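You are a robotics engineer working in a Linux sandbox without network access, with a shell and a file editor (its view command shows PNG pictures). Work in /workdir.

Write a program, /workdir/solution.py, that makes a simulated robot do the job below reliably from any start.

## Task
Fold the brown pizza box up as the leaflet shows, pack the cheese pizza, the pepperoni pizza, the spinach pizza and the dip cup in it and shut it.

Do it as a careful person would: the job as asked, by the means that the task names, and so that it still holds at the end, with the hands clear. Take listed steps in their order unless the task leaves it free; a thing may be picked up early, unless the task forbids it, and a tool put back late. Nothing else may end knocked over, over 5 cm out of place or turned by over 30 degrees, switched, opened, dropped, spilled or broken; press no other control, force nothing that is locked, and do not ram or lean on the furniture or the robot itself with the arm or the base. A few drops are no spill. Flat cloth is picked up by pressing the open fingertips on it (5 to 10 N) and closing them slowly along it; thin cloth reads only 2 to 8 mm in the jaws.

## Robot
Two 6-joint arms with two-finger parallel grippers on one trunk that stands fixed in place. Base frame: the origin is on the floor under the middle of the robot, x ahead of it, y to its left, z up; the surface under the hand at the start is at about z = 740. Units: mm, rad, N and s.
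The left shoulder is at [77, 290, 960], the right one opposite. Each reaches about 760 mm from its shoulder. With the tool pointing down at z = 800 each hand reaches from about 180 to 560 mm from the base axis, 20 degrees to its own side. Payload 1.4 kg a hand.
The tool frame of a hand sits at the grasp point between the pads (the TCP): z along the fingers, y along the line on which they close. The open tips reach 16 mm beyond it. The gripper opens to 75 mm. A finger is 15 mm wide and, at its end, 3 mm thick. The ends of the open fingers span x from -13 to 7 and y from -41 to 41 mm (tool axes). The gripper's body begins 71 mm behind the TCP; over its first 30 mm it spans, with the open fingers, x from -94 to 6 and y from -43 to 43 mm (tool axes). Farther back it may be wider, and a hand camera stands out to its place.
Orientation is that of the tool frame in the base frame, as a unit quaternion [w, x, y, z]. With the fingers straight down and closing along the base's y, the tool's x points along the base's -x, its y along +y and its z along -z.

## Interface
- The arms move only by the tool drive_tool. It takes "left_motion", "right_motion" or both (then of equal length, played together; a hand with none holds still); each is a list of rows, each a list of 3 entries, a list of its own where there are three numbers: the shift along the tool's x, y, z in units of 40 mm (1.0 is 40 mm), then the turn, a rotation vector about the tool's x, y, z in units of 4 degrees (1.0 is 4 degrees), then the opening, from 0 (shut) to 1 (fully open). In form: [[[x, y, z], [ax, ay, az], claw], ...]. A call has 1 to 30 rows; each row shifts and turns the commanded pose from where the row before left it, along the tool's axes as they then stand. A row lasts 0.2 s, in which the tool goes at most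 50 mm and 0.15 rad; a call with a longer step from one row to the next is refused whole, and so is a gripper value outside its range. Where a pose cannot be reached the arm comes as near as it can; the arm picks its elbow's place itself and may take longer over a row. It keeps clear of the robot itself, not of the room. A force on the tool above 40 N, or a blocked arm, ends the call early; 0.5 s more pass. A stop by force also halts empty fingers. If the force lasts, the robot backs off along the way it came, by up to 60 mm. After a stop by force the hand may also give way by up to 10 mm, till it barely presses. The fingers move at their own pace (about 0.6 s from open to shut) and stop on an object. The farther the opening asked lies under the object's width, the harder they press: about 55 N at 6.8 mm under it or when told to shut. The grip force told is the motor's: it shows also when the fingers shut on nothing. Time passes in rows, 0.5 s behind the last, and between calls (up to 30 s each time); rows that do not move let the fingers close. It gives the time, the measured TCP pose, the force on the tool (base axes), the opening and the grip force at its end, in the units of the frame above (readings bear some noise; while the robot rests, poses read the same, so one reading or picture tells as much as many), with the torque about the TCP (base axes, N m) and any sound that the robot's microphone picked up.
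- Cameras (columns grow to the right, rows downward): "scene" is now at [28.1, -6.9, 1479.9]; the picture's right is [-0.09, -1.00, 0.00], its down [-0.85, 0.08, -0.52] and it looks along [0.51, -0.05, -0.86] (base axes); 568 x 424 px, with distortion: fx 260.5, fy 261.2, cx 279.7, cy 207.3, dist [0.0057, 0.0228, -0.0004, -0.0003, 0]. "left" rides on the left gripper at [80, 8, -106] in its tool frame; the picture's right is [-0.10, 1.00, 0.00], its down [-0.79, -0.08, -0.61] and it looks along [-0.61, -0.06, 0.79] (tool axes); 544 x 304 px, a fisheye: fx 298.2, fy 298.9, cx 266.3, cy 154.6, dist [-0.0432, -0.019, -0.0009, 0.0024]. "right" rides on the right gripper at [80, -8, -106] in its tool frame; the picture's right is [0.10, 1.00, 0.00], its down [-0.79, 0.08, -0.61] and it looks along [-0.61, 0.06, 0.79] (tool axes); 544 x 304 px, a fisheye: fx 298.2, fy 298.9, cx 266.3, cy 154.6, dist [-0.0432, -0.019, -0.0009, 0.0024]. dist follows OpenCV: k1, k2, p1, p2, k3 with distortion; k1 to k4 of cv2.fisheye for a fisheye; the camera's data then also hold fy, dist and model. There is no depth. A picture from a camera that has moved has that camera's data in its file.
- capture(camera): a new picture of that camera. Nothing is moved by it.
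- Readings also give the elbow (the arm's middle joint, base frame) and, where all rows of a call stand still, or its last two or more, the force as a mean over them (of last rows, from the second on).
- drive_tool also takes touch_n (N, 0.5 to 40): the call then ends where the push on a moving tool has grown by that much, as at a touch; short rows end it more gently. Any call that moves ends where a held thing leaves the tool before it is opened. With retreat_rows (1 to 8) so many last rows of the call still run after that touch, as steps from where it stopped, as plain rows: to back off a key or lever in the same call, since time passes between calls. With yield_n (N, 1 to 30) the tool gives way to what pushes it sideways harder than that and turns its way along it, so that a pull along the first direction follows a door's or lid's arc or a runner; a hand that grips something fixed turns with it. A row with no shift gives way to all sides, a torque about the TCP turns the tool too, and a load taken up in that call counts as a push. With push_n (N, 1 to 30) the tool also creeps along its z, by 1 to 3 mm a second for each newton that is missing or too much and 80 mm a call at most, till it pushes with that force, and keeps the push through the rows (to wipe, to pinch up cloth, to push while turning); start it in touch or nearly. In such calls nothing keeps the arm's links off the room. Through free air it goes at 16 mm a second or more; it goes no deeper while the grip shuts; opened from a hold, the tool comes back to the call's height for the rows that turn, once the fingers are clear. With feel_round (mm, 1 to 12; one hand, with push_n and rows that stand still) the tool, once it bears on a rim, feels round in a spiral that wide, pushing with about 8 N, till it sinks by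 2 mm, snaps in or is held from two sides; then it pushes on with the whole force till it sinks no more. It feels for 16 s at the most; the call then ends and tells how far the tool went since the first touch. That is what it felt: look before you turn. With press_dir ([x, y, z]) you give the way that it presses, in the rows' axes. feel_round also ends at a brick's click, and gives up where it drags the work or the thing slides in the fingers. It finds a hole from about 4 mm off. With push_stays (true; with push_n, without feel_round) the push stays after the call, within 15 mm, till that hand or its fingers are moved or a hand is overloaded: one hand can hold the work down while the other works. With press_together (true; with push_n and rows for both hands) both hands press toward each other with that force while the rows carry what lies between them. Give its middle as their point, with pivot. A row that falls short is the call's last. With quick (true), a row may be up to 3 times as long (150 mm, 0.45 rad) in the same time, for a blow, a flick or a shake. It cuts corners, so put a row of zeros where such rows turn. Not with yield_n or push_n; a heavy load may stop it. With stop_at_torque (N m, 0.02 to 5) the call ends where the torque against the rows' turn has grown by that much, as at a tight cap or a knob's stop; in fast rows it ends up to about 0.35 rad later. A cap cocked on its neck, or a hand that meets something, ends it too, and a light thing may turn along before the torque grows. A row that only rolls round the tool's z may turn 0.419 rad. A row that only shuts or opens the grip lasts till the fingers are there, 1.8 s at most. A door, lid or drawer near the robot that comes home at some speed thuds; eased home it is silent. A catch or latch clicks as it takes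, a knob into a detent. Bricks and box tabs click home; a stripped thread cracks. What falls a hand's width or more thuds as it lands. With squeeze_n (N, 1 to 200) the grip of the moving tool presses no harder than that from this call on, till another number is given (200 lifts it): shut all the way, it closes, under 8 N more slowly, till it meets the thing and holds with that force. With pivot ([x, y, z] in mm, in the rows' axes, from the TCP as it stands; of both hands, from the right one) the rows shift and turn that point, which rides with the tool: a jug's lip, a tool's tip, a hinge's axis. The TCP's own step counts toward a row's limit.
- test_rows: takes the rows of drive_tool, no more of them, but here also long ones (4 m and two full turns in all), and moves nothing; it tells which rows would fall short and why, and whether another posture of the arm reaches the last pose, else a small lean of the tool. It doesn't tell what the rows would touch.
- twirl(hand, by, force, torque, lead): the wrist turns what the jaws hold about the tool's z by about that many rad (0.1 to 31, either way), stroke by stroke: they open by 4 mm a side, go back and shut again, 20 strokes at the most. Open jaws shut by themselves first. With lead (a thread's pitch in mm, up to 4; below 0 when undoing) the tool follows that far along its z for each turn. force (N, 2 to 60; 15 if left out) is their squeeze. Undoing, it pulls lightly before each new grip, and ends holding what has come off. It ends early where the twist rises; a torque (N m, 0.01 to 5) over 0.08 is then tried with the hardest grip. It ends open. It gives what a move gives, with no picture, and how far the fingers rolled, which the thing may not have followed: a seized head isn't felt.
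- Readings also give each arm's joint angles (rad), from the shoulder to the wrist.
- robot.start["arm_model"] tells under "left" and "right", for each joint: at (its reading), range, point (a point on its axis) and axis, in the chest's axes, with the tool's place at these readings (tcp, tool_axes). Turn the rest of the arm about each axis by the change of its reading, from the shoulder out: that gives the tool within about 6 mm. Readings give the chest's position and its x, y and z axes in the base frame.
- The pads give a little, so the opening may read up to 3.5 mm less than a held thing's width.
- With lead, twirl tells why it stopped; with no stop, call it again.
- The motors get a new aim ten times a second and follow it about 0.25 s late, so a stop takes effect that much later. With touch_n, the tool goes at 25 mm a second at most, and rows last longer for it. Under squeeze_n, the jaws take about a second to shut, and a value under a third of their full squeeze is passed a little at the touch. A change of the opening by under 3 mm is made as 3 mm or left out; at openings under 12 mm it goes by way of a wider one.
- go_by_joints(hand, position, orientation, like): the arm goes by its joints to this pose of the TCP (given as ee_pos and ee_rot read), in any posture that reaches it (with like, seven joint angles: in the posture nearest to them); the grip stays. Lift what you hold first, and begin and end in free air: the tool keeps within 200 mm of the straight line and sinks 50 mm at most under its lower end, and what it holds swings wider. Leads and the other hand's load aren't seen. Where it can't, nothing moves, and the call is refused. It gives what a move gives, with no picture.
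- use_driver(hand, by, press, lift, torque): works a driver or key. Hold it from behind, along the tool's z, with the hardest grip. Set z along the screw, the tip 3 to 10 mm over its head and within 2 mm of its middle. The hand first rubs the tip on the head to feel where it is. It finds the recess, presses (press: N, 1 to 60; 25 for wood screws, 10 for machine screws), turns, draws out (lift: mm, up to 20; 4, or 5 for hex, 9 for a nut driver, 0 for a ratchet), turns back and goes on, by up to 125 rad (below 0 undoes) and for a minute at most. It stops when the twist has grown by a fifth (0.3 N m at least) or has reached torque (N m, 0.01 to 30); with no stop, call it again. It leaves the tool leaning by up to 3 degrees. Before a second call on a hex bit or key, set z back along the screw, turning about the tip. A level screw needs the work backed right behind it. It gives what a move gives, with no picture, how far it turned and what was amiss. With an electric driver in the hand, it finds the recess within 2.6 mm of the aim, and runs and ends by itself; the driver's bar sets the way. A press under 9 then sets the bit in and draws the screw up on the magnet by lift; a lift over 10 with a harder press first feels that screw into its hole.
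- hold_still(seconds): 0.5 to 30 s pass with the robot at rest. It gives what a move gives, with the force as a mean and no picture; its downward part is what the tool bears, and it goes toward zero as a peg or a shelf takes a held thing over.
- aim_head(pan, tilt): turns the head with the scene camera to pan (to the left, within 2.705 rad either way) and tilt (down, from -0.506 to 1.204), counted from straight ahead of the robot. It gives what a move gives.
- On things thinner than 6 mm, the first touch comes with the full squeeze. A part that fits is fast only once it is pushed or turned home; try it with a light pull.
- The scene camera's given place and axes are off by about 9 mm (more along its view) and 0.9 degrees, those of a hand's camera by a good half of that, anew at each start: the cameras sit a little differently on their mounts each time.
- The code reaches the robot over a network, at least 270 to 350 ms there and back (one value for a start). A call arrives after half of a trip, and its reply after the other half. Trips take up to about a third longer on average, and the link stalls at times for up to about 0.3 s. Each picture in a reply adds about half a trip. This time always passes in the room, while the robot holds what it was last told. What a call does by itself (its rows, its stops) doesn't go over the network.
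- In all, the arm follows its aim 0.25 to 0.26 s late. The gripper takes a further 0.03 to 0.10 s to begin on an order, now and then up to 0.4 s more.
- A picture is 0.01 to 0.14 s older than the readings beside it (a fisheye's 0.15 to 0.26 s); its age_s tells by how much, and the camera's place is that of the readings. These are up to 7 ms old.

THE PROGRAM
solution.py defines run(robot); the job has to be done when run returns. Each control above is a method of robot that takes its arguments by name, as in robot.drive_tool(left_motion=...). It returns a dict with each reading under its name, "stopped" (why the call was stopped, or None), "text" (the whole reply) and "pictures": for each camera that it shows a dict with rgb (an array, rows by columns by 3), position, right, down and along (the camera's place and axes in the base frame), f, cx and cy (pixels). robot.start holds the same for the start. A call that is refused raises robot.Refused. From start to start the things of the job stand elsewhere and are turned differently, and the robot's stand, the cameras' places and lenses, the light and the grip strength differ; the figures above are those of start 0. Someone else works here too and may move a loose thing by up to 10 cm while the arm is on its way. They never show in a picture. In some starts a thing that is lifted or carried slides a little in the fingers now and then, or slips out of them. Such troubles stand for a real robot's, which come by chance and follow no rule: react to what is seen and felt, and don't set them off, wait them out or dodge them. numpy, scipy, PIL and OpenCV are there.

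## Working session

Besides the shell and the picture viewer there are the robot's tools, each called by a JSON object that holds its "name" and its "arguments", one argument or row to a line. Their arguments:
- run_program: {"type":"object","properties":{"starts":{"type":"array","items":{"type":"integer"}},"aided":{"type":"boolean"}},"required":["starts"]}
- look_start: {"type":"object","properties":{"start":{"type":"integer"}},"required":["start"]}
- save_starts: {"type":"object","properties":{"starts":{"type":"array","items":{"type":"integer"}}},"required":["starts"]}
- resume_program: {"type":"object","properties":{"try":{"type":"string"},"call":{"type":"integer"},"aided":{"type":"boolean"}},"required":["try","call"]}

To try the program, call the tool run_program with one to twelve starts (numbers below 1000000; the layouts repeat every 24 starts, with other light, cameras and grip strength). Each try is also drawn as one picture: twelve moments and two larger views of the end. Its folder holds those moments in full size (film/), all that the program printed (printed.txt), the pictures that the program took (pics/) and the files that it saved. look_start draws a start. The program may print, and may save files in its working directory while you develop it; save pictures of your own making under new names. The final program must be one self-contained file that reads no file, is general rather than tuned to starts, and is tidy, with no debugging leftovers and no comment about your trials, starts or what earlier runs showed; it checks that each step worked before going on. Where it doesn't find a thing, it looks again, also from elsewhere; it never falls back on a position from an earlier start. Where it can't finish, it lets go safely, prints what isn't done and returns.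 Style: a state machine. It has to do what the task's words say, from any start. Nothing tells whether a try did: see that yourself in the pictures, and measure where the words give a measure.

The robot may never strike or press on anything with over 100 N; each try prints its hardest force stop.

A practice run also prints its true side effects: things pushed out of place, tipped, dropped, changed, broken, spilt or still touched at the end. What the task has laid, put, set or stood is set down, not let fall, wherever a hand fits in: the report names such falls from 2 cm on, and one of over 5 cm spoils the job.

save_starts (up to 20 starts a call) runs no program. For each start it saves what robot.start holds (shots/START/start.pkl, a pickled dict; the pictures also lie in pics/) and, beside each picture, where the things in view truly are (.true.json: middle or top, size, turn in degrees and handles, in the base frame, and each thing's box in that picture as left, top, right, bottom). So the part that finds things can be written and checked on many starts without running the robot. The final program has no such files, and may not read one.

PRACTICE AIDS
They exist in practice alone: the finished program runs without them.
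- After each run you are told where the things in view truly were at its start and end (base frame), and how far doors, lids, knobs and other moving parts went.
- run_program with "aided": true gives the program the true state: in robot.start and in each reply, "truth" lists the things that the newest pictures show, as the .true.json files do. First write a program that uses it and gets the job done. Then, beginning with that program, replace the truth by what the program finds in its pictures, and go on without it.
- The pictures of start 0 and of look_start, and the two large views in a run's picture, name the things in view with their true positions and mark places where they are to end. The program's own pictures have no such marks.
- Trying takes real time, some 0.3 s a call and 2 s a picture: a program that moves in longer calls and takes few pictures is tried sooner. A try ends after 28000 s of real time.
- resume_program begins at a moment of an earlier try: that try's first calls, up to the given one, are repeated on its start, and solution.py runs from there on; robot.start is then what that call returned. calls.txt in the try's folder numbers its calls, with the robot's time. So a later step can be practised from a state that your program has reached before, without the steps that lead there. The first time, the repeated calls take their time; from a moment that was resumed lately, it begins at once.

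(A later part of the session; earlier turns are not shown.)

{"name": "run_program", "arguments": {
  "starts": [4,0,2,20,5,14,21,9],
  "aided": true
}}

```text
start 4: the program ran to its end; ended at 941 s after 382 calls; force stops 1, the hardest at 43 N; side effects: none; picture: runs/073_start4/film.png
truly, at the start (base frame, mm): brown pizza box middle [466.0, -72.0, 741.0], turned 5.0 degrees; cheese pizza middle [469.0, 381.0, 760.0], turned -53.0 degrees; brown pizza box inside top [466.0, -70.0, 743.0], turned 5.0 degrees; pepperoni pizza middle [594.0, -483.0, 760.0], turned 113.0 degrees; spinach pizza middle [548.0, 441.0, 760.0], turned 27.0 degrees; dip cup middle [498.0, -454.0, 762.0], turned 73.0 degrees; brown pizza box left front ear middle [362.0, -204.0, 741.0], turned to -0.0 degrees (shut 90.0, open 0.0); brown pizza box left side middle [351.0, -82.0, 741.0], turned to 0.0 degrees (shut 90.0, open 0.0); brown pizza box front wall middle [477.0, -192.0, 741.0], turned to -0.0 degrees (shut 90.0, open 0.0); brown pizza box wall top middle [479.0, -219.0, 741.0], turned to -0.0 degrees (shut 90.0, open 0.0); brown pizza box inner wall middle [482.0, -246.0, 741.0], turned to 0.0 degrees (shut 90.0, open 0.0); brown pizza box left back ear middle [340.0, 37.0, 741.0], turned to 0.0 degrees (shut 90.0, open 0.0); brown pizza box right front ear middle [592.0, -183.0, 741.0], turned to -0.0 degrees (shut 90.0, open 0.0); brown pizza box back wall middle [454.0, 49.0, 741.0], turned to -0.0 degrees (shut 90.0, open 0.0); brown pizza box right side middle [581.0, -61.0, 741.0], turned to 0.0 degrees (shut 90.0, open 0.0); brown pizza box lid flap middle [433.0, 274.0, 741.0], turned to 0.0 degrees (shut 90.0, open 0.0)
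truly, at the end (base frame, mm): brown pizza box middle [400.0, -86.0, 742.0], turned 0.0 degrees; cheese pizza middle [469.0, 381.0, 760.0], turned -53.0 degrees; brown pizza box inside top [400.0, -84.0, 743.0], turned 0.0 degrees; pepperoni pizza middle [594.0, -483.0, 760.0], turned 113.0 degrees; spinach pizza middle [548.0, 441.0, 760.0], turned 27.0 degrees; dip cup middle [498.0, -454.0, 762.0], turned 73.0 degrees; serving board middle [508.0, 411.0, 746.0], turned -53.0 degrees; serving board middle [546.0, -468.0, 746.0], turned 73.0 degrees; brown pizza box lid flap middle [401.0, 261.0, 742.0], turned to 0.0 degrees (shut 90.0, open 0.0); brown pizza box wall top middle [400.0, -221.0, 776.0], turned to 30.7 degrees (shut 90.0, open 0.0); brown pizza box inner wall middle [400.0, -209.0, 799.0], turned to 51.9 degrees (shut 90.0, open 0.0); brown pizza box front wall middle [400.0, -201.0, 757.0], turned to 39.9 degrees (shut 90.0, open 0.0); brown pizza box left front ear middle [334.0, -179.0, 770.0], turned to 90.1 degrees (shut 90.0, open 0.0); brown pizza box right front ear middle [467.0, -180.0, 770.0], turned to 89.6 degrees (shut 90.0, open 0.0); brown pizza box left lid wing middle [295.0, 153.0, 742.0], turned to 0.1 degrees (shut 90.0, open 0.0)
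truly, parts that move: brown pizza box left front ear turns from 90 (shut) to 0 (open) degrees: -0 at the start, -7.8 to 151 on the way, 90.1 at the end; brown pizza box left side turns from 90 (shut) to 0 (open) degrees: 0 at the start, 0 to 138.3 on the way, 81.2 at the end; brown pizza box front wall turns from 90 (shut) to 0 (open) degrees: -0 at the start, -0 to 102.7 on the way, 39.9 at the end; brown pizza box wall top turns from 90 (shut) to 0 (open) degrees: -0 at the start, -0 to 68.9 on the way, 30.7 at the end; brown pizza box inner wall turns from 90 (shut) to 0 (open) degrees: 0 at the start, 0 to 111.9 on the way, 51.9 at the end; brown pizza box left back ear turns from 90 (shut) to 0 (open) degrees: 0 at the start, -7.8 to 0 on the way, -0.9 at the end; brown pizza box right front ear turns from 90 (shut) to 0 (open) degrees: -0 at the start, -6.2 to 150.3 on the way, 89.6 at the end; brown pizza box back wall turns from 90 (shut) to 0 (open) degrees: -0 at the start, -0 to -0 on the way, 0 at the end
[6 calibrate] [47 shift] [67 side] got 82/82 -3/-1 -1/-1
[115 side] got 85/82 -2/-1 0/-1
[155 ear] got 90/89
[183 ear] got 102/90
[213 front] got 57/58 36/35 5/2
[260 tuck] make_fold: a move ended early: stopped in row 8 (right hand): the force on the tool passed its limit at 43 N (the readings are from after the stop); the commanded pose is now the measured one
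got 60/58 41/35 3/11
[286 shift] [306 tuck] got 44/46 54/31 31/52
[342 tuck] make_fold: the finger has slipped off the card
got 43/40 28/31 52/52
[376 give_up] Not finished: the front wall is not folded, nothing is packed and the box is not shut
[382 None]

start 0: the program ran to its end; ended at 944 s after 396 calls; force stops 0; side effects: none; picture: runs/073_start0/film.png
truly, at the start (base frame, mm): brown pizza box middle [489.0, -39.0, 741.0], turned 17.0 degrees; cheese pizza middle [430.0, 383.0, 760.0], turned -99.0 degrees; brown pizza box inside top [489.0, -37.0, 743.0], turned 17.0 degrees; pepperoni pizza middle [512.0, -386.0, 760.0], turned 147.0 degrees; spinach pizza middle [528.0, 368.0, 760.0], turned -19.0 degrees; dip cup middle [416.0, -415.0, 762.0], turned 107.0 degrees; brown pizza box left lid wing middle [318.0, 160.0, 741.0], turned to 0.0 degrees (shut 90.0, open 0.0); brown pizza box left back ear middle [344.0, 43.0, 741.0], turned to 0.0 degrees (shut 90.0, open 0.0); brown pizza box lid middle [420.0, 187.0, 741.0], turned to 0.0 degrees (shut 90.0, open 0.0); brown pizza box back wall middle [454.0, 77.0, 741.0], turned to -0.0 degrees (shut 90.0, open 0.0); brown pizza box left side middle [378.0, -72.0, 741.0], turned to 0.0 degrees (shut 90.0, open 0.0); brown pizza box left front ear middle [414.0, -189.0, 741.0], turned to -0.0 degrees (shut 90.0, open 0.0); brown pizza box lid flap middle [388.0, 294.0, 741.0], turned to 0.0 degrees (shut 90.0, open 0.0); brown pizza box right lid wing middle [521.0, 221.0, 741.0], turned to 0.0 degrees (shut 90.0, open 0.0); brown pizza box right back ear middle [565.0, 110.0, 741.0], turned to 0.0 degrees (shut 90.0, open 0.0); brown pizza box front wall middle [524.0,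 -154.0, 741.0], turned to -0.0 degrees (shut 90.0, open 0.0)
truly, at the end (base frame, mm): brown pizza box middle [392.0, -88.0, 742.0], turned 1.0 degrees; cheese pizza middle [430.0, 383.0, 760.0], turned -99.0 degrees; brown pizza box inside top [392.0, -86.0, 743.0], turned 1.0 degrees; pepperoni pizza middle [512.0, -386.0, 760.0], turned 147.0 degrees; spinach pizza middle [528.0, 368.0, 760.0], turned -19.0 degrees; dip cup middle [416.0, -415.0, 762.0], turned 107.0 degrees; serving board middle [464.0, -400.0, 746.0], turned 107.0 degrees; serving board middle [479.0, 376.0, 746.0], turned -99.0 degrees; brown pizza box lid flap middle [387.0, 260.0, 742.0], turned to 0.0 degrees (shut 90.0, open 0.0); brown pizza box wall top middle [394.0, -222.0, 776.0], turned to 32.4 degrees (shut 90.0, open 0.0); brown pizza box inner wall middle [393.0, -210.0, 799.0], turned to 49.6 degrees (shut 90.0, open 0.0); brown pizza box front wall middle [393.0, -203.0, 757.0], turned to 40.6 degrees (shut 90.0, open 0.0); brown pizza box left front ear middle [328.0, -183.0, 769.0], turned to 88.1 degrees (shut 90.0, open 0.0); brown pizza box right front ear middle [460.0, -180.0, 770.0], turned to 89.0 degrees (shut 90.0, open 0.0)
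truly, parts that move: brown pizza box left lid wing turns from 90 (shut) to 0 (open) degrees: 0 at the start, 0 to 0.1 on the way, 0.1 at the end; brown pizza box left back ear turns from 90 (shut) to 0 (open) degrees: 0 at the start, -24.1 to 0 on the way, -10.7 at the end; brown pizza box lid turns from 90 (shut) to 0 (open) degrees: 0 at the start, 0 to 0.1 on the way, 0 at the end; brown pizza box back wall turns from 90 (shut) to 0 (open) degrees: -0 at the start, -0.1 to -0 on the way, -0 at the end; brown pizza box left side turns from 90 (shut) to 0 (open) degrees: 0 at the start, 0 to 144.7 on the way, 83.5 at the end; brown pizza box left front ear turns from 90 (shut) to 0 (open) degrees: -0 at the start, -24.1 to 147.7 on the way, 88.1 at the end; brown pizza box lid flap turns from 90 (shut) to 0 (open) degrees: 0 at the start, 0 to 0 on the way, 0 at the end; brown pizza box right lid wing turns from 90 (shut) to 0 (open) degrees: 0 at the start, 0 to 0.1 on the way, 0.1 at the end
[6 calibrate] [47 shift] [67 shift] [87 side] got 83/81 8/-1 3/-1
[134 side] got 88/86 -6/-11 -9/-11
[172 ear] got 91/89
[201 ear] got 91/88
[232 front] got 56/55 40/37 0/2
[279 tuck] got 43/44 72/32 9/50
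[320 tuck] make_fold: the finger has slipped off the card
got 43/41 29/32 55/50
[355 tuck] make_fold: the finger has slipped off the card
got 43/41 31/32 52/50
[390 give_up] Not finished: the front wall is not folded, nothing is packed and the box is not shut
[396 None]

start 2: the program ran to its end; ended at 1031 s after 413 calls; force stops 1, the hardest at 40 N; side effects: none; picture: runs/073_start2/film.png
truly, at the start (base frame, mm): brown pizza box middle [403.0, -132.0, 741.0], turned 5.0 degrees; cheese pizza middle [681.0, 343.0, 760.0], turned 105.0 degrees; brown pizza box inside top [403.0, -131.0, 743.0], turned 5.0 degrees; pepperoni pizza middle [583.0, -446.0, 760.0], turned 89.0 degrees; spinach pizza middle [584.0, 317.0, 760.0], turned -175.0 degrees; dip cup middle [507.0, -380.0, 762.0], turned 49.0 degrees; brown pizza box left side middle [288.0, -142.0, 741.0], turned to 0.0 degrees (shut 90.0, open 0.0); brown pizza box front wall middle [414.0, -253.0, 741.0], turned to -0.0 degrees (shut 90.0, open 0.0); brown pizza box left front ear middle [299.0, -264.0, 741.0], turned to -0.0 degrees (shut 90.0, open 0.0); brown pizza box wall top middle [416.0, -280.0, 741.0], turned to -0.0 degrees (shut 90.0, open 0.0); brown pizza box inner wall middle [419.0, -307.0, 741.0], turned to 0.0 degrees (shut 90.0, open 0.0); brown pizza box back wall middle [393.0, -12.0, 741.0], turned to -0.0 degrees (shut 90.0, open 0.0); brown pizza box left back ear middle [278.0, -23.0, 741.0], turned to 0.0 degrees (shut 90.0, open 0.0); brown pizza box right side middle [519.0, -122.0, 741.0], turned to 0.0 degrees (shut 90.0, open 0.0); brown pizza box right front ear middle [529.0, -244.0, 741.0], turned to -0.0 degrees (shut 90.0, open 0.0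); brown pizza box right back ear middle [508.0, -2.0, 741.0], turned to 0.0 degrees (shut 90.0, open 0.0)
truly, at the end (base frame, mm): brown pizza box middle [395.0, -88.0, 742.0], turned 0.0 degrees; cheese pizza middle [681.0, 343.0, 760.0], turned 105.0 degrees; brown pizza box inside top [395.0, -86.0, 743.0], turned 0.0 degrees; pepperoni pizza middle [583.0, -446.0, 760.0], turned 89.0 degrees; spinach pizza middle [584.0, 317.0, 760.0], turned -175.0 degrees; dip cup middle [507.0, -380.0, 762.0], turned 49.0 degrees; serving board middle [545.0, -413.0, 746.0], turned 49.0 degrees; brown pizza box lid flap middle [396.0, 259.0, 742.0], turned to 0.0 degrees (shut 90.0, open 0.0); brown pizza box inner wall middle [394.0, -220.0, 788.0], turned to 0.4 degrees (shut 90.0, open 0.0); brown pizza box wall top middle [394.0, -228.0, 763.0], turned to 85.6 degrees (shut 90.0, open 0.0); brown pizza box front wall middle [394.0, -207.0, 750.0], turned to 21.7 degrees (shut 90.0, open 0.0); brown pizza box left front ear middle [326.0, -181.0, 771.0], turned to 90.7 degrees (shut 90.0, open 0.0); brown pizza box right front ear middle [463.0, -181.0, 771.0], turned to 90.5 degrees (shut 90.0, open 0.0); serving board middle [632.0, 330.0, 746.0], turned 105.0 degrees; brown pizza box left lid wing middle [290.0, 152.0, 742.0], turned to 0.1 degrees (shut 90.0, open 0.0)
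truly, parts that move: brown pizza box left side turns from 90 (shut) to 0 (open) degrees: 0 at the start, 0 to 139.8 on the way, 78.1 at the end; brown pizza box front wall turns from 90 (shut) to 0 (open) degrees: -0 at the start, -0 to 103.8 on the way, 21.7 at the end; brown pizza box left front ear turns from 90 (shut) to 0 (open) degrees: -0 at the start, -11.1 to 151.9 on the way, 90.7 at the end; brown pizza box wall top turns from 90 (shut) to 0 (open) degrees: -0 at the start, -0 to 147.4 on the way, 85.6 at the end; brown pizza box inner wall turns from 90 (shut) to 0 (open) degrees: 0 at the start, 0 to 11.6 on the way, 0.4 at the end; brown pizza box back wall turns from 90 (shut) to 0 (open) degrees: -0 at the start, -0 to -0 on the way, -0 at the end; brown pizza box left back ear turns from 90 (shut) to 0 (open) degrees: 0 at the start, -11.1 to 0 on the way, -0.8 at the end; brown pizza box right side turns from 90 (shut) to 0 (open) degrees: 0 at the start, 0 to 137.1 on the way, 77 at the end
[6 calibrate] [47 shift] [67 shift] [86 side] got 83/82 0/-1 1/-1
[137 side] got 84/83 -1/-1 -2/-1
[186 ear] got 91/89
[216 ear] got 95/91
[245 front] got 59/60 40/34 0/2
[292 tuck] make_fold: a move ended early: stopped in row 8 (right hand): the force on the tool passed its limit at 40 N (the readings are from after the stop); the commanded pose is now the measured one
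got 57/60 39/37 3/2
[319 shift] [339 tuck] make_fold: the finger has slipped off the card
got 20/19 54/80 30/0
[372 tuck] make_fold: the finger has slipped off the card
got 22/22 86/86 2/0
[407 give_up] Not finished: the front wall is not folded, nothing is packed and the box is not shut
[413 None]

start 20: the program ran to its end; ended at 1470 s after 559 calls; force stops 0; side effects: none; picture: runs/073_start20/film.png
truly, at the start (base frame, mm): brown pizza box middle [391.0, 47.0, 741.0], turned -150.0 degrees; cheese pizza middle [578.0, 297.0, 760.0], turned -74.0 degrees; brown pizza box inside top [392.0, 46.0, 743.0], turned -150.0 degrees; pepperoni pizza middle [604.0, -421.0, 760.0], turned 154.0 degrees; spinach pizza middle [674.0, 325.0, 760.0], turned 6.0 degrees; dip cup middle [513.0, -462.0, 762.0], turned 114.0 degrees; brown pizza box right lid wing middle [418.0, -213.0, 741.0], turned to 0.0 degrees (shut 90.0, open 0.0); brown pizza box right back ear middle [350.0, -114.0, 741.0], turned to 0.0 degrees (shut 90.0, open 0.0); brown pizza box lid middle [508.0, -158.0, 741.0], turned to 0.0 degrees (shut 90.0, open 0.0); brown pizza box back wall middle [451.0, -58.0, 741.0], turned to -0.0 degrees (shut 90.0, open 0.0); brown pizza box right side middle [291.0, -10.0, 741.0], turned to 0.0 degrees (shut 90.0, open 0.0); brown pizza box lid flap middle [563.0, -255.0, 741.0], turned to 0.0 degrees (shut 90.0, open 0.0); brown pizza box left lid wing middle [602.0, -109.0, 741.0], turned to 0.0 degrees (shut 90.0, open 0.0); brown pizza box left back ear middle [551.0, 0.0, 741.0], turned to 0.0 degrees (shut 90.0, open 0.0); brown pizza box inner wall middle [305.0, 200.0, 741.0], turned to 0.0 degrees (shut 90.0, open 0.0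); brown pizza box left front ear middle [431.0, 211.0, 741.0], turned to -0.0 degrees (shut 90.0, open 0.0)
truly, at the end (base frame, mm): brown pizza box middle [388.0, 51.0, 742.0], turned -180.0 degrees; cheese pizza middle [578.0, 297.0, 760.0], turned -74.0 degrees; brown pizza box inside top [388.0, 50.0, 743.0], turned -180.0 degrees; pepperoni pizza middle [604.0, -421.0, 760.0], turned 154.0 degrees; spinach pizza middle [674.0, 325.0, 760.0], turned 6.0 degrees; dip cup middle [513.0, -462.0, 762.0], turned 114.0 degrees; brown pizza box lid flap middle [389.0, -296.0, 742.0], turned to 0.1 degrees (shut 90.0, open 0.0); serving board middle [558.0, -442.0, 746.0], turned 114.0 degrees; brown pizza box right lid wing middle [292.0, -189.0, 758.0], turned to 58.3 degrees (shut 90.0, open 0.0); brown pizza box lid middle [389.0, -185.0, 741.0], turned to 0.0 degrees (shut 90.0, open 0.0); brown pizza box left lid wing middle [472.0, -188.0, 760.0], turned to 99.9 degrees (shut 90.0, open 0.0); brown pizza box wall top middle [387.0, 145.0, 790.0], turned to 79.1 degrees (shut 90.0, open 0.0)
truly, parts that move: brown pizza box right lid wing turns from 90 (shut) to 0 (open) degrees: 0 at the start, 0 to 102.8 on the way, 58.3 at the end; brown pizza box right back ear turns from 90 (shut) to 0 (open) degrees: 0 at the start, -16.3 to 152.3 on the way, 90.9 at the end; brown pizza box lid turns from 90 (shut) to 0 (open) degrees: 0 at the start, 0 to 0.1 on the way, 0 at the end; brown pizza box back wall turns from 90 (shut) to 0 (open) degrees: -0 at the start, -0.1 to -0 on the way, -0 at the end; brown pizza box right side turns from 90 (shut) to 0 (open) degrees: 0 at the start, 0 to 141.9 on the way, 90.2 at the end; brown pizza box lid flap turns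 from 90 (shut) to 0 (open) degrees: 0 at the start, 0 to 0.1 on the way, 0.1 at the end; brown pizza box left lid wing turns from 90 (shut) to 0 (open) degrees: 0 at the start, 0 to 165.7 on the way, 99.9 at the end; brown pizza box left back ear turns from 90 (shut) to 0 (open) degrees: 0 at the start, -7.8 to 135.8 on the way, 80.8 at the end
[6 calibrate] [47 shift] [67 side] got 85/82 0/-1 0/-1
[119 side] got 86/85 -4/-4 -5/-4
[166 ear] got 93/90
[198 ear] got 91/88
[230 front] got 55/56 42/36 0/2
[279 tuck] #302 heard: click, click
got 90/90 93/79 95/100
[317 ear] got 82/81
[345 ear] got 93/91
[375 wing] got 102/100
[425 wing] make_fold: the finger has slipped off the card
got 3/2
[462 wing] got 59/58
[511 wing] got 60/58
[553 give_up] Not finished: the near wing is not folded, nothing is packed and the box is not shut
[559 None]

start 5: the program ran to its end; ended at 950 s after 378 calls; force stops 0; side effects: none; picture: runs/073_start5/film.png
truly, at the start (base frame, mm): brown pizza box middle [475.0, -179.0, 741.0], turned -4.0 degrees; cheese pizza middle [622.0, 470.0, 760.0], turned -140.0 degrees; brown pizza box inside top [475.0, -178.0, 743.0], turned -4.0 degrees; pepperoni pizza middle [465.0, -477.0, 760.0], turned -20.0 degrees; spinach pizza middle [686.0, 393.0, 760.0], turned -60.0 degrees; dip cup middle [552.0, -427.0, 762.0], turned -60.0 degrees; brown pizza box left front ear middle [350.0, -293.0, 741.0], turned to -0.0 degrees (shut 90.0, open 0.0); brown pizza box left side middle [359.0, -170.0, 741.0], turned to 0.0 degrees (shut 90.0, open 0.0); brown pizza box left lid wing middle [388.0, 68.0, 741.0], turned to 0.0 degrees (shut 90.0, open 0.0); brown pizza box left back ear middle [369.0, -51.0, 741.0],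 turned to 0.0 degrees (shut 90.0, open 0.0); brown pizza box front wall middle [465.0, -300.0, 741.0], turned to -0.0 degrees (shut 90.0, open 0.0); brown pizza box wall top middle [463.0, -327.0, 741.0], turned to -0.0 degrees (shut 90.0, open 0.0); brown pizza box inner wall middle [461.0, -354.0, 741.0], turned to 0.0 degrees (shut 90.0, open 0.0); brown pizza box lid middle [493.0, 56.0, 741.0], turned to 0.0 degrees (shut 90.0, open 0.0); brown pizza box back wall middle [484.0, -59.0, 741.0], turned to -0.0 degrees (shut 90.0, open 0.0); brown pizza box lid flap middle [502.0, 167.0, 741.0], turned to 0.0 degrees (shut 90.0, open 0.0)
truly, at the end (base frame, mm): brown pizza box middle [394.0, -72.0, 742.0], turned 0.0 degrees; cheese pizza middle [622.0, 470.0, 760.0], turned -140.0 degrees; brown pizza box inside top [394.0, -70.0, 743.0], turned 0.0 degrees; pepperoni pizza middle [465.0, -477.0, 760.0], turned -20.0 degrees; spinach pizza middle [686.0, 393.0, 760.0], turned -60.0 degrees; dip cup middle [552.0, -427.0, 762.0], turned -60.0 degrees; serving board middle [509.0, -452.0, 746.0], turned -60.0 degrees; brown pizza box lid flap middle [395.0, 276.0, 742.0], turned to 0.0 degrees (shut 90.0, open 0.0); brown pizza box wall top middle [393.0, -205.0, 777.0], turned to 27.4 degrees (shut 90.0, open 0.0); brown pizza box inner wall middle [393.0, -192.0, 800.0], turned to 54.9 degrees (shut 90.0, open 0.0); serving board middle [654.0, 431.0, 746.0], turned -140.0 degrees; brown pizza box front wall middle [393.0, -186.0, 758.0], turned to 42.7 degrees (shut 90.0, open 0.0); brown pizza box left front ear middle [329.0, -165.0, 768.0], turned to 88.2 degrees (shut 90.0, open 0.0); brown pizza box left lid wing middle [289.0, 169.0, 742.0], turned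 to 0.0 degrees (shut 90.0, open 0.0); brown pizza box lid middle [395.0, 165.0, 741.0], turned to 0.0 degrees (shut 90.0, open 0.0)
truly, parts that move: brown pizza box left front ear turns from 90 (shut) to 0 (open) degrees: -0 at the start, -26.2 to 147.8 on the way, 88.2 at the end; brown pizza box left side turns from 90 (shut) to 0 (open) degrees: 0 at the start, -0.1 to 145.5 on the way, 84.5 at the end; brown pizza box left lid wing turns from 90 (shut) to 0 (open) degrees: 0 at the start, 0 to 0 on the way, 0 at the end; brown pizza box left back ear turns from 90 (shut) to 0 (open) degrees: 0 at the start, -26.2 to 0 on the way, -12 at the end; brown pizza box front wall turns from 90 (shut) to 0 (open) degrees: -0 at the start, -0 to 98.3 on the way, 42.7 at the end; brown pizza box wall top turns from 90 (shut) to 0 (open) degrees: -0 at the start, -0 to 62.3 on the way, 27.4 at the end; brown pizza box inner wall turns from 90 (shut) to 0 (open) degrees: 0 at the start, 0 to 120.2 on the way, 54.9 at the end; brown pizza box lid turns from 90 (shut) to 0 (open) degrees: 0 at the start, 0 to 4.1 on the way, 0 at the end
[6 calibrate] [47 shift] [69 side] got 81/81 1/-1 4/-1
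[115 side] got 14/87 16/-12 36/-12
[153 ear] got 92/90
[182 ear] got 91/88
[213 front] got 55/56 42/34 0/7
[258 tuck] got 39/44 55/27 35/55
[298 tuck] make_fold: the finger has slipped off the card
got 44/43 28/27 57/55
[333 tuck] make_fold: the finger has slipped off the card
got 45/43 28/27 56/55
[372 give_up] Not finished: the front wall is not folded, nothing is packed and the box is not shut
[378 None]

start 14: the program ran to its end; ended at 1482 s after 604 calls; force stops 1, the hardest at 41 N; side effects: none; picture: runs/073_start14/film.png
truly, at the start (base frame, mm): brown pizza box middle [489.0, 6.0, 741.0], turned 20.0 degrees; cheese pizza middle [615.0, 368.0, 760.0], turned -171.0 degrees; brown pizza box inside top [488.0, 7.0, 743.0], turned 20.0 degrees; pepperoni pizza middle [544.0, -515.0, 760.0], turned 111.0 degrees; spinach pizza middle [631.0, 269.0, 760.0], turned -91.0 degrees; dip cup middle [449.0, -483.0, 762.0], turned 71.0 degrees; brown pizza box left front ear middle [423.0, -149.0, 741.0], turned to -0.0 degrees (shut 90.0, open 0.0); brown pizza box left side middle [380.0, -34.0, 741.0], turned to 0.0 degrees (shut 90.0, open 0.0); brown pizza box lid flap middle [370.0, 332.0, 741.0], turned to 0.0 degrees (shut 90.0, open 0.0); brown pizza box left back ear middle [339.0, 79.0, 741.0], turned to 0.0 degrees (shut 90.0, open 0.0); brown pizza box front wall middle [530.0, -108.0, 741.0], turned to -0.0 degrees (shut 90.0, open 0.0); brown pizza box wall top middle [540.0, -133.0, 741.0], turned to -0.0 degrees (shut 90.0, open 0.0); brown pizza box inner wall middle [549.0, -159.0, 741.0], turned to 0.0 degrees (shut 90.0, open 0.0); brown pizza box left lid wing middle [307.0, 194.0, 741.0], turned to 0.0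 degrees (shut 90.0, open 0.0); brown pizza box lid middle [408.0, 228.0, 741.0], turned to 0.0 degrees (shut 90.0, open 0.0); brown pizza box right lid wing middle [506.0, 267.0, 741.0], turned to 0.0 degrees (shut 90.0, open 0.0)
truly, at the end (base frame, mm): brown pizza box middle [392.0, -77.0, 742.0], turned -1.0 degrees; cheese pizza middle [618.0, 366.0, 760.0], turned -170.0 degrees; brown pizza box inside top [392.0, -76.0, 743.0], turned -1.0 degrees; pepperoni pizza middle [544.0, -515.0, 760.0], turned 111.0 degrees; spinach pizza middle [631.0, 269.0, 760.0], turned -91.0 degrees; dip cup middle [449.0, -483.0, 762.0], turned 71.0 degrees; serving board middle [496.0, -499.0, 746.0], turned 71.0 degrees; brown pizza box lid flap middle [396.0, 261.0, 758.0], turned to 56.2 degrees (shut 90.0, open 0.0); brown pizza box wall top middle [391.0, -171.0, 790.0], turned to 84.1 degrees (shut 90.0, open 0.0); brown pizza box left front ear middle [328.0, -170.0, 766.0], turned to 89.6 degrees (shut 90.0, open 0.0); brown pizza box front wall middle [391.0, -174.0, 766.0], turned to 89.4 degrees (shut 90.0, open 0.0); brown pizza box left lid wing middle [312.0, 163.0, 760.0], turned to 101.4 degrees (shut 90.0, open 0.0); brown pizza box inner wall middle [391.0, -167.0, 767.0], turned to 95.0 degrees (shut 90.0, open 0.0); serving board middle [623.0, 318.0, 746.0], turned -171.0 degrees; brown pizza box right front ear middle [453.0, -172.0, 766.0], turned to 89.6 degrees (shut 90.0, open 0.0)
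truly, parts that move: brown pizza box left front ear turns from 90 (shut) to 0 (open) degrees: -0 at the start, -10.2 to 148.9 on the way, 89.6 at the end; brown pizza box left side turns from 90 (shut) to 0 (open) degrees: 0 at the start, 0 to 139.4 on the way, 89.8 at the end; brown pizza box lid flap turns from 90 (shut) to 0 (open) degrees: 0 at the start, 0 to 96.4 on the way, 56.2 at the end; brown pizza box left back ear turns from 90 (shut) to 0 (open) degrees: 0 at the start, -10.2 to 148.4 on the way, 88.3 at the end; brown pizza box front wall turns from 90 (shut) to 0 (open) degrees: -0 at the start, -0 to 100.3 on the way, 89.4 at the end; brown pizza box wall top turns from 90 (shut) to 0 (open) degrees: -0 at the start, -0 to 94.6 on the way, 84.1 at the end; brown pizza box inner wall turns from 90 (shut) to 0 (open) degrees: 0 at the start, 0 to 110.7 on the way, 95 at the end; brown pizza box left lid wing turns from 90 (shut) to 0 (open) degrees: 0 at the start, 0 to 168.1 on the way, 101.4 at the end
[6 calibrate] [48 shift] [69 side] got 84/83 -2/-1 0/-1
[118 side] got 84/83 -5/-1 -1/-1
[155 ear] got 88/87
[183 ear] got -2/89
[212 front] got 59/57 37/36 0/2
[256 tuck] make_fold: a move ended early: stopped in row 3 (right hand): the force on the tool passed its limit at 41 N (the readings are from after the stop); the commanded pose is now the measured one
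got 57/58 52/44 7/12
[285 tuck] #303 heard: click, click
got 88/89 83/84 95/95
[322 ear] got 85/83
[349 ear] got 89/88
[380 wing] got 100/99
[429 wing] got 64/60
[470 wing] got 103/101
[512 flap] got 58/56
[555 pack] pack: the fingers have missed the cheese pizza
[570 pack] pack: the fingers have missed the cheese pizza
[585 pack] pack: the cheese pizza is not found
[598 give_up] Not finished: not packed: cheese pizza, pepperoni pizza, spinach pizza, dip cup; the box is not shut
[604 None]

start 21: the program ran to its end; ended at 908 s after 371 calls; force stops 1, the hardest at 42 N; side effects: none; picture: runs/073_start21/film.png
truly, at the start (base frame, mm): brown pizza box middle [492.0, -14.0, 741.0], turned 167.0 degrees; cheese pizza middle [494.0, 420.0, 760.0], turned 104.0 degrees; brown pizza box inside top [492.0, -16.0, 743.0], turned 167.0 degrees; pepperoni pizza middle [419.0, -482.0, 760.0], turned -36.0 degrees; spinach pizza middle [397.0, 395.0, 760.0], turned -176.0 degrees; dip cup middle [516.0, -458.0, 762.0], turned -76.0 degrees; brown pizza box right back ear middle [353.0, -106.0, 741.0], turned to 0.0 degrees (shut 90.0, open 0.0); brown pizza box right lid wing middle [336.0, -224.0, 741.0], turned to 0.0 degrees (shut 90.0, open 0.0); brown pizza box back wall middle [465.0, -132.0, 741.0], turned to -0.0 degrees (shut 90.0, open 0.0); brown pizza box lid middle [440.0, -244.0, 741.0], turned to 0.0 degrees (shut 90.0, open 0.0); brown pizza box right front ear middle [407.0, 131.0, 741.0], turned to -0.0 degrees (shut 90.0, open 0.0); brown pizza box right side middle [379.0, 12.0, 741.0], turned to 0.0 degrees (shut 90.0, open 0.0); brown pizza box lid flap middle [415.0, -353.0, 741.0], turned to 0.0 degrees (shut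 90.0, open 0.0); brown pizza box left lid wing middle [542.0, -271.0, 741.0], turned to 0.0 degrees (shut 90.0, open 0.0); brown pizza box left back ear middle [578.0, -157.0, 741.0], turned to 0.0 degrees (shut 90.0, open 0.0); brown pizza box front wall middle [519.0, 104.0, 741.0], turned to -0.0 degrees (shut 90.0, open 0.0)
truly, at the end (base frame, mm): brown pizza box middle [388.0, 94.0, 742.0], turned -180.0 degrees; cheese pizza middle [494.0, 420.0, 760.0], turned 104.0 degrees; brown pizza box inside top [388.0, 92.0, 743.0], turned -180.0 degrees; pepperoni pizza middle [419.0, -482.0, 760.0], turned -36.0 degrees; spinach pizza middle [397.0, 395.0, 760.0], turned -176.0 degrees; dip cup middle [516.0, -458.0, 762.0], turned -76.0 degrees; serving board middle [468.0, -470.0, 746.0], turned -76.0 degrees; serving board middle [445.0, 407.0, 746.0], turned 104.0 degrees; brown pizza box lid flap middle [389.0, -254.0, 742.0], turned to 0.0 degrees (shut 90.0, open 0.0); brown pizza box wall top middle [387.0, 228.0, 776.0], turned to 31.3 degrees (shut 90.0, open 0.0); brown pizza box inner wall middle [387.0, 216.0, 799.0], turned to 51.3 degrees (shut 90.0, open 0.0); brown pizza box front wall middle [387.0, 209.0, 757.0], turned to 40.6 degrees (shut 90.0, open 0.0); brown pizza box right front ear middle [321.0, 187.0, 769.0], turned to 88.8 degrees (shut 90.0, open 0.0); brown pizza box left front ear middle [454.0, 187.0, 770.0], turned to 90.1 degrees (shut 90.0, open 0.0)
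truly, parts that move: brown pizza box right back ear turns from 90 (shut) to 0 (open) degrees: 0 at the start, -13.8 to 0 on the way, -0.8 at the end; brown pizza box right lid wing turns from 90 (shut) to 0 (open) degrees: 0 at the start, 0 to 0.1 on the way, 0.1 at the end; brown pizza box back wall turns from 90 (shut) to 0 (open) degrees: -0 at the start, -0 to -0 on the way, -0 at the end; brown pizza box lid turns from 90 (shut) to 0 (open) degrees: 0 at the start, 0 to 0 on the way, 0 at the end; brown pizza box right front ear turns from 90 (shut) to 0 (open) degrees: -0 at the start, -13.8 to 148.8 on the way, 88.8 at the end; brown pizza box right side turns from 90 (shut) to 0 (open) degrees: 0 at the start, 0 to 141.1 on the way, 81.9 at the end; brown pizza box lid flap turns from 90 (shut) to 0 (open) degrees: 0 at the start, 0 to 0.1 on the way, 0 at the end; brown pizza box left lid wing turns from 90 (shut) to 0 (open) degrees: 0 at the start, 0 to 0.1 on the way, 0.1 at the end
[6 calibrate] [47 shift] [70 side] got 81/81 6/-1 5/-1
[118 side] got 84/84 -2/-1 -2/-1
[156 ear] got 92/90
[185 ear] got 100/89
[217 front] got 57/57 40/36 0/2
[265 tuck] make_fold: a move ended early: stopped in row 7 (left hand): the force on the tool passed its limit at 42 N (the readings are from after the stop); the commanded pose is now the measured one
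got 58/57 39/37 23/24
[295 tuck] got 46/45 30/31 55/51
[332 tuck] make_fold: the finger has slipped off the card
got 41/41 30/31 56/51
[365 give_up] Not finished: the front wall is not folded, nothing is packed and the box is not shut
[371 None]

start 9: the program ran to its end; ended at 893 s after 357 calls; force stops 0; side effects: none; picture: runs/073_start9/film.png
truly, at the start (base frame, mm): brown pizza box middle [472.0, 31.0, 741.0], turned 20.0 degrees; cheese pizza middle [572.0, 441.0, 760.0], turned 1.0 degrees; brown pizza box inside top [472.0, 33.0, 743.0], turned 20.0 degrees; pepperoni pizza middle [467.0, -396.0, 760.0], turned -89.0 degrees; spinach pizza middle [569.0, 541.0, 760.0], turned 81.0 degrees; dip cup middle [545.0, -459.0, 762.0], turned -129.0 degrees; brown pizza box left lid wing middle [292.0, 221.0, 741.0], turned to 0.0 degrees (shut 90.0, open 0.0); brown pizza box left front ear middle [405.0, -123.0, 741.0], turned to -0.0 degrees (shut 90.0, open 0.0); brown pizza box lid middle [393.0, 254.0, 741.0], turned to -0.0 degrees (shut 90.0, open 0.0); brown pizza box left back ear middle [323.0, 106.0, 741.0], turned to 0.0 degrees (shut 90.0, open 0.0); brown pizza box back wall middle [432.0, 145.0, 741.0], turned to -0.0 degrees (shut 90.0, open 0.0); brown pizza box lid flap middle [355.0, 358.0, 741.0], turned to 0.0 degrees (shut 90.0, open 0.0); brown pizza box left side middle [363.0, -8.0, 741.0], turned to 0.0 degrees (shut 90.0, open 0.0); brown pizza box wall top middle [522.0, -108.0, 741.0], turned to -0.0 degrees (shut 90.0, open 0.0); brown pizza box front wall middle [513.0, -83.0, 741.0], turned to -0.0 degrees (shut 90.0, open 0.0); brown pizza box right lid wing middle [491.0, 292.0, 741.0], turned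 to 0.0 degrees (shut 90.0, open 0.0)
truly, at the end (base frame, mm): brown pizza box middle [400.0, -93.0, 742.0], turned 1.0 degrees; cheese pizza middle [572.0, 441.0, 760.0], turned 1.0 degrees; brown pizza box inside top [400.0, -91.0, 743.0], turned 1.0 degrees; pepperoni pizza middle [467.0, -396.0, 760.0], turned -89.0 degrees; spinach pizza middle [569.0, 541.0, 760.0], turned 81.0 degrees; dip cup middle [545.0, -459.0, 762.0], turned -129.0 degrees; serving board middle [506.0, -428.0, 746.0], turned -129.0 degrees; serving board middle [571.0, 491.0, 746.0], turned 1.0 degrees; brown pizza box lid flap middle [392.0, 254.0, 742.0], turned to 0.0 degrees (shut 90.0, open 0.0); brown pizza box inner wall middle [403.0, -215.0, 811.0], turned to 5.1 degrees (shut 90.0, open 0.0); brown pizza box wall top middle [403.0, -217.0, 785.0], turned to 34.8 degrees (shut 90.0, open 0.0); brown pizza box left front ear middle [335.0, -188.0, 771.0], turned to 89.3 degrees (shut 90.0, open 0.0); brown pizza box front wall middle [403.0, -203.0, 761.0], turned to 55.2 degrees (shut 90.0, open 0.0); brown pizza box right front ear middle [470.0, -185.0, 771.0], turned to 89.0 degrees (shut 90.0, open 0.0)
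truly, parts that move: brown pizza box left lid wing turns from 90 (shut) to 0 (open) degrees: 0 at the start, 0 to 0 on the way, -0 at the end; brown pizza box left front ear turns from 90 (shut) to 0 (open) degrees: -0 at the start, -13.1 to 149.8 on the way, 89.3 at the end; brown pizza box lid turns from 90 (shut) to 0 (open) degrees: -0 at the start, -0 to -0 on the way, -0 at the end; brown pizza box left back ear turns from 90 (shut) to 0 (open) degrees: 0 at the start, -13.1 to 0 on the way, -0.7 at the end; brown pizza box back wall turns from 90 (shut) to 0 (open) degrees: -0 at the start, -0 to -0 on the way, -0 at the end; brown pizza box lid flap turns from 90 (shut) to 0 (open) degrees: 0 at the start, 0 to 0 on the way, 0 at the end; brown pizza box left side turns from 90 (shut) to 0 (open) degrees: 0 at the start, 0 to 140.8 on the way, 78.7 at the end; brown pizza box wall top turns from 90 (shut) to 0 (open) degrees: -0 at the start, -0 to 62.6 on the way, 34.8 at the end
[6 calibrate] [47 shift] [68 shift] [90 side] got 83/82 -1/-1 -1/-1
[140 side] got 0/84 10/-1 9/-1
[181 ear] got 92/89
[210 ear] got -35/90
[240 front] got 56/56 35/35 8/5
[288 tuck] make_fold: the box is not where it was
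got 55/56 39/35 5/5
[309 tuck] make_fold: the box is not where it was
got 55/55 34/35 9/5
[330 tuck] make_fold: the box is not where it was
got 54/55 38/35 5/5
[351 give_up] Not finished: the front wall is not folded, nothing is packed and the box is not shut
[357 None]
```

```bash
cd /workdir; ls; wc -l src/*; cat dev/b.sh; cat dev/d.sh; cat src/c_box.py
```

```text
dev
pics
runs
shots
solution.py
src
start0
    68 src/a_geometry.py
   108 src/b_arm.py
   138 src/c_box.py
   247 src/d_vision.py
    77 src/d_wares.py
   370 src/e_rig.py
   438 src/f_hands.py
   171 src/f_pack.py
   336 src/g_job.py
  1953 total
#!/bin/bash
# b.sh [stop-before-state] [run-dir call [first-state]]
cd /workdir; cat src/[a-z]_*.py dev/hook.py > solution.py
python3 - "$@" >> solution.py <<'P'
import sys,base64,glob,os
print('MOST =',os.environ.get('MOST',999)); print('PEEK =',os.environ.get('PEEK',0)); print('CHEAT =',os.environ.get('CHEAT',0)); print('EXTRA =',os.environ.get('EXTRA',0))
a=sys.argv[1:]+['']*4
print(f'LAST = {a[0]!r}; FIRST = {a[3]!r}')
if a[1]: print(f'RESUME = ({int(a[2])}, {base64.b64encode(__import__("zlib").compress(open(glob.glob(f"/workdir/runs/{a[1]}*/ck{int(a[2]):04d}.pkl")[0],"rb").read()))!r})')
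else: print('RESUME = None')
P
python3 -c "compile(open('/workdir/solution.py').read(),'s','exec')"
#!/bin/bash
# d.sh run from to [grep -v pattern]
awk -F'[# ]' -v a=$2 -v b=$3 '$2>=a && $2<=b' /workdir/runs/$1*/detail.txt | grep -v "${4:-^xx}" | sed 's/\[ */[/g; s/  */ /g; s/\. /  /g; s/\.\]/]/g; s/  */ /g' | cut -c1-${W:-170}


# ---------------------------------------------------------------- the box

CARD = 3.


def mirrored(half):
    return half + [(-x, y) for x, y in half[::-1]]


def blank():
    """The panels: parent, a point of the crease, the way out from it, outline. Flat, from the base's middle, y toward the lid."""
    panels = {'base': (None, (0, 0), (0, 1), mirrored([(91.5, -96.6), (91.5, 96.6)])),
              'front wall': ('base', (0, -96.6), (0, -1), mirrored([(93, -144.5), (93, -96.6)])),
              'wall top': ('front wall', (0, -144.5), (0, -1), mirrored([(89, -151.5), (89, -144.5)])),
              'inner wall': ('wall top', (0, -151.5), (0, -1), mirrored([(86.4, -195.7), (89, -151.5)])),
              'back wall': ('base', (0, 96.6), (0, 1), mirrored([(92, 96.6), (92, 144.4)])),
              'lid': ('back wall', (0, 144.4), (0, 1), mirrored([(87, 144.4), (87, 327.7)])),
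              'flap': ('lid', (0, 327.7), (0, 1), mirrored([(82.5, 327.7), (70.7, 367)]))}
    for end, sign in (('near ', -1), ('far ', 1)):
        for name, parent, at, out, outline in (
                ('side', 'base', (91.5, 0), (1, 0), [(91.5, -93), (140, -93), (140, 93), (91.5, 93)]),
                ('front ear', end + 'side', (0, -93), (0, -1), [(94.5, -151.7), (128, -151.7), (138, -131), (138, -93), (94.5, -93)]),
                ('back ear', end + 'side', (0, 93), (0, 1), [(94.5, 93), (138, 93), (138, 130), (128, 148), (94.5, 148)]),
                ('tab', 'inner wall', (0, -195.7), (0, -1), [(34, -198.7), (66, -198.7), (68, -195.7), (32, -195.7)]),
                ('wing', 'lid', (87, 0), (1, 0), [(87, 150), (97, 152), (108, 161), (119, 177), (127.7, 198), (127.7, 304.5), (87, 321.3)])):
            panels[end + name] = (parent, (sign * at[0], at[1]), (sign * out[0], out[1]), [(sign * x, y) for x, y in outline[::sign]])
    return {name: (parent, V(*at, 0), V(*out, 0), V(*outline)) for name, (parent, at, out, outline) in panels.items()}


PANELS = blank()
NAMES = list(PANELS)


def within(name, flat):
    """Which of the flat points lie on that panel."""
    corners = PANELS[name][3]
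    sides = np.roll(corners, -1, 0) - corners
    inward = sides[:, ::-1] * [-1, 1]
    return (flat[..., :2] @ inward.T > (corners * inward).sum(1)).all(-1)


def borders(pitch=4.):
    """Points along the panels' borders: panel, place, direction, outward normal, and whether it is a cut edge."""
    rows = []
    for i, name in enumerate(NAMES):
        corners = PANELS[name][3]
        for a, b in zip(corners, np.roll(corners, -1, 0)):
            t, n = unit(b - a), int(norm(b - a) / pitch)
            rows += [(i, *(a + (b - a) * (k + .5) / n), 0, *t, 0, t[1], -t[0], 0) for k in range(n)]
    rows = np.array(rows)
    cut = ~np.any([within(name, rows[:, 1:4] + .3 * rows[:, 7:]) for name in NAMES], 0)
    return rows[:, 0].astype(int), rows[:, 1:4], rows[:, 4:7], rows[:, 7:], cut


class Box:
    """Where the box's base lies and how far each crease is folded. Its x points away from the robot, its y to the lid."""
    OWNER, POINT, ALONG, OUT, CUT = borders()

    def __init__(self, x, y, yaw, lid_side, angles=None):
        self.centre, self.yaw, self.lid_side = V(x, y, TABLE), yaw, lid_side
        self.angles = dict(angles or dict.fromkeys(NAMES, 0.))

    @staticmethod
    def range_of(name):
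        return -35 if name.endswith(('ear', 'flap')) else 0, 95 if 'wall' in name else 125

    def moved(self, x, y, yaw):
        return Box(x, y, yaw, self.lid_side, self.angles)

    def folded(self, angles):
        return Box(*self.centre[:2], self.yaw, self.lid_side, {**self.angles, **angles})

    @cached_property
    def axes(self):
        return rot(Z, self.yaw) * [1, self.lid_side, 1]

    def at(self, x, y, z=0.):
        return self.centre + self.axes @ V(x, y, z)

    def holds(self, point):
        return (abs((point - self.centre) @ self.axes)[:2] < 72).all()

    def folds(self, names):
        return sum(self.angles[name] for name in names)

    @cached_property
    def frames(self):
        """For each panel the axes and origin that take it from the flat blank to its place."""
        frames = {None: (self.axes, self.centre + Z * CARD / 2)}
        for name, (parent, at, out, _) in PANELS.items():
            (R, origin), fold = frames[parent], rot(np.cross(out, Z), self.angles[name])
            frames[name] = (R @ fold, origin + R @ (at - fold @ at))
        return [frames[name] for name in NAMES]

    def place(self, name, flat):
        """Where a point of a panel is; flat z counts from the card's middle toward the box's inside."""
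        R, origin = self.frames[NAMES.index(name)]
        return origin + R @ flat

    def ways(self, name):
        """A panel's way out from its crease, and its normal toward the box's inside."""
        R = self.frames[NAMES.index(name)][0]
        return R @ PANELS[name][2], R[:, 2]

    @cached_property
    def rim(self):
        """The border points in place, with their direction, outward normal and their panel's normal."""
        R, origin = (np.array(part)[self.OWNER] for part in zip(*self.frames))
        return apply(R, self.POINT) + origin, apply(R, self.ALONG), apply(R, self.OUT), R[:, :, 2]

    def carried(self, names):
        """Which border points move with the creases of these panels."""
        moves = {None: False}
        for name, (parent, *_) in PANELS.items():
            moves[name] = name in names or moves[parent]
        return np.array([moves[name] for name in NAMES])[self.OWNER]

    @cached_property
    def balls(self):
        """Small balls all over the panels that stand up."""
        points = [self.rim[0][::2]]
        for (R, origin), (*_, corners) in zip(self.frames, PANELS.values()):
            grid = np.stack(np.meshgrid(*(np.arange(a + 12, b, 24) for a, b in zip(corners.min(0), corners.max(0)))), -1)
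            points.append(origin + grid.reshape(-1, 2) @ R[:, :2].T)
        points = np.concatenate(points)
        return np.r_[[self.centre], points[points[:, 2] > TABLE + 5]], 2.

    def hits(self, eye, points, owners):
        """The share of the way from the eye to each point at which that ray first meets a panel other than the point's owner."""
        share = np.full(points.shape[:-1], np.inf)
        for i, (R, origin) in enumerate(self.frames):
            start, ray = (eye - origin) @ R, (points - eye) @ R
            k = -start[2] / np.where(abs(ray[..., 2]) < 1e-6, 1e-6, ray[..., 2])
            met = within(NAMES[i], start + ray * k[..., None]) & (k > 0) & (owners != i)
            share = np.where(met, np.minimum(share, k), share)
        return share
```

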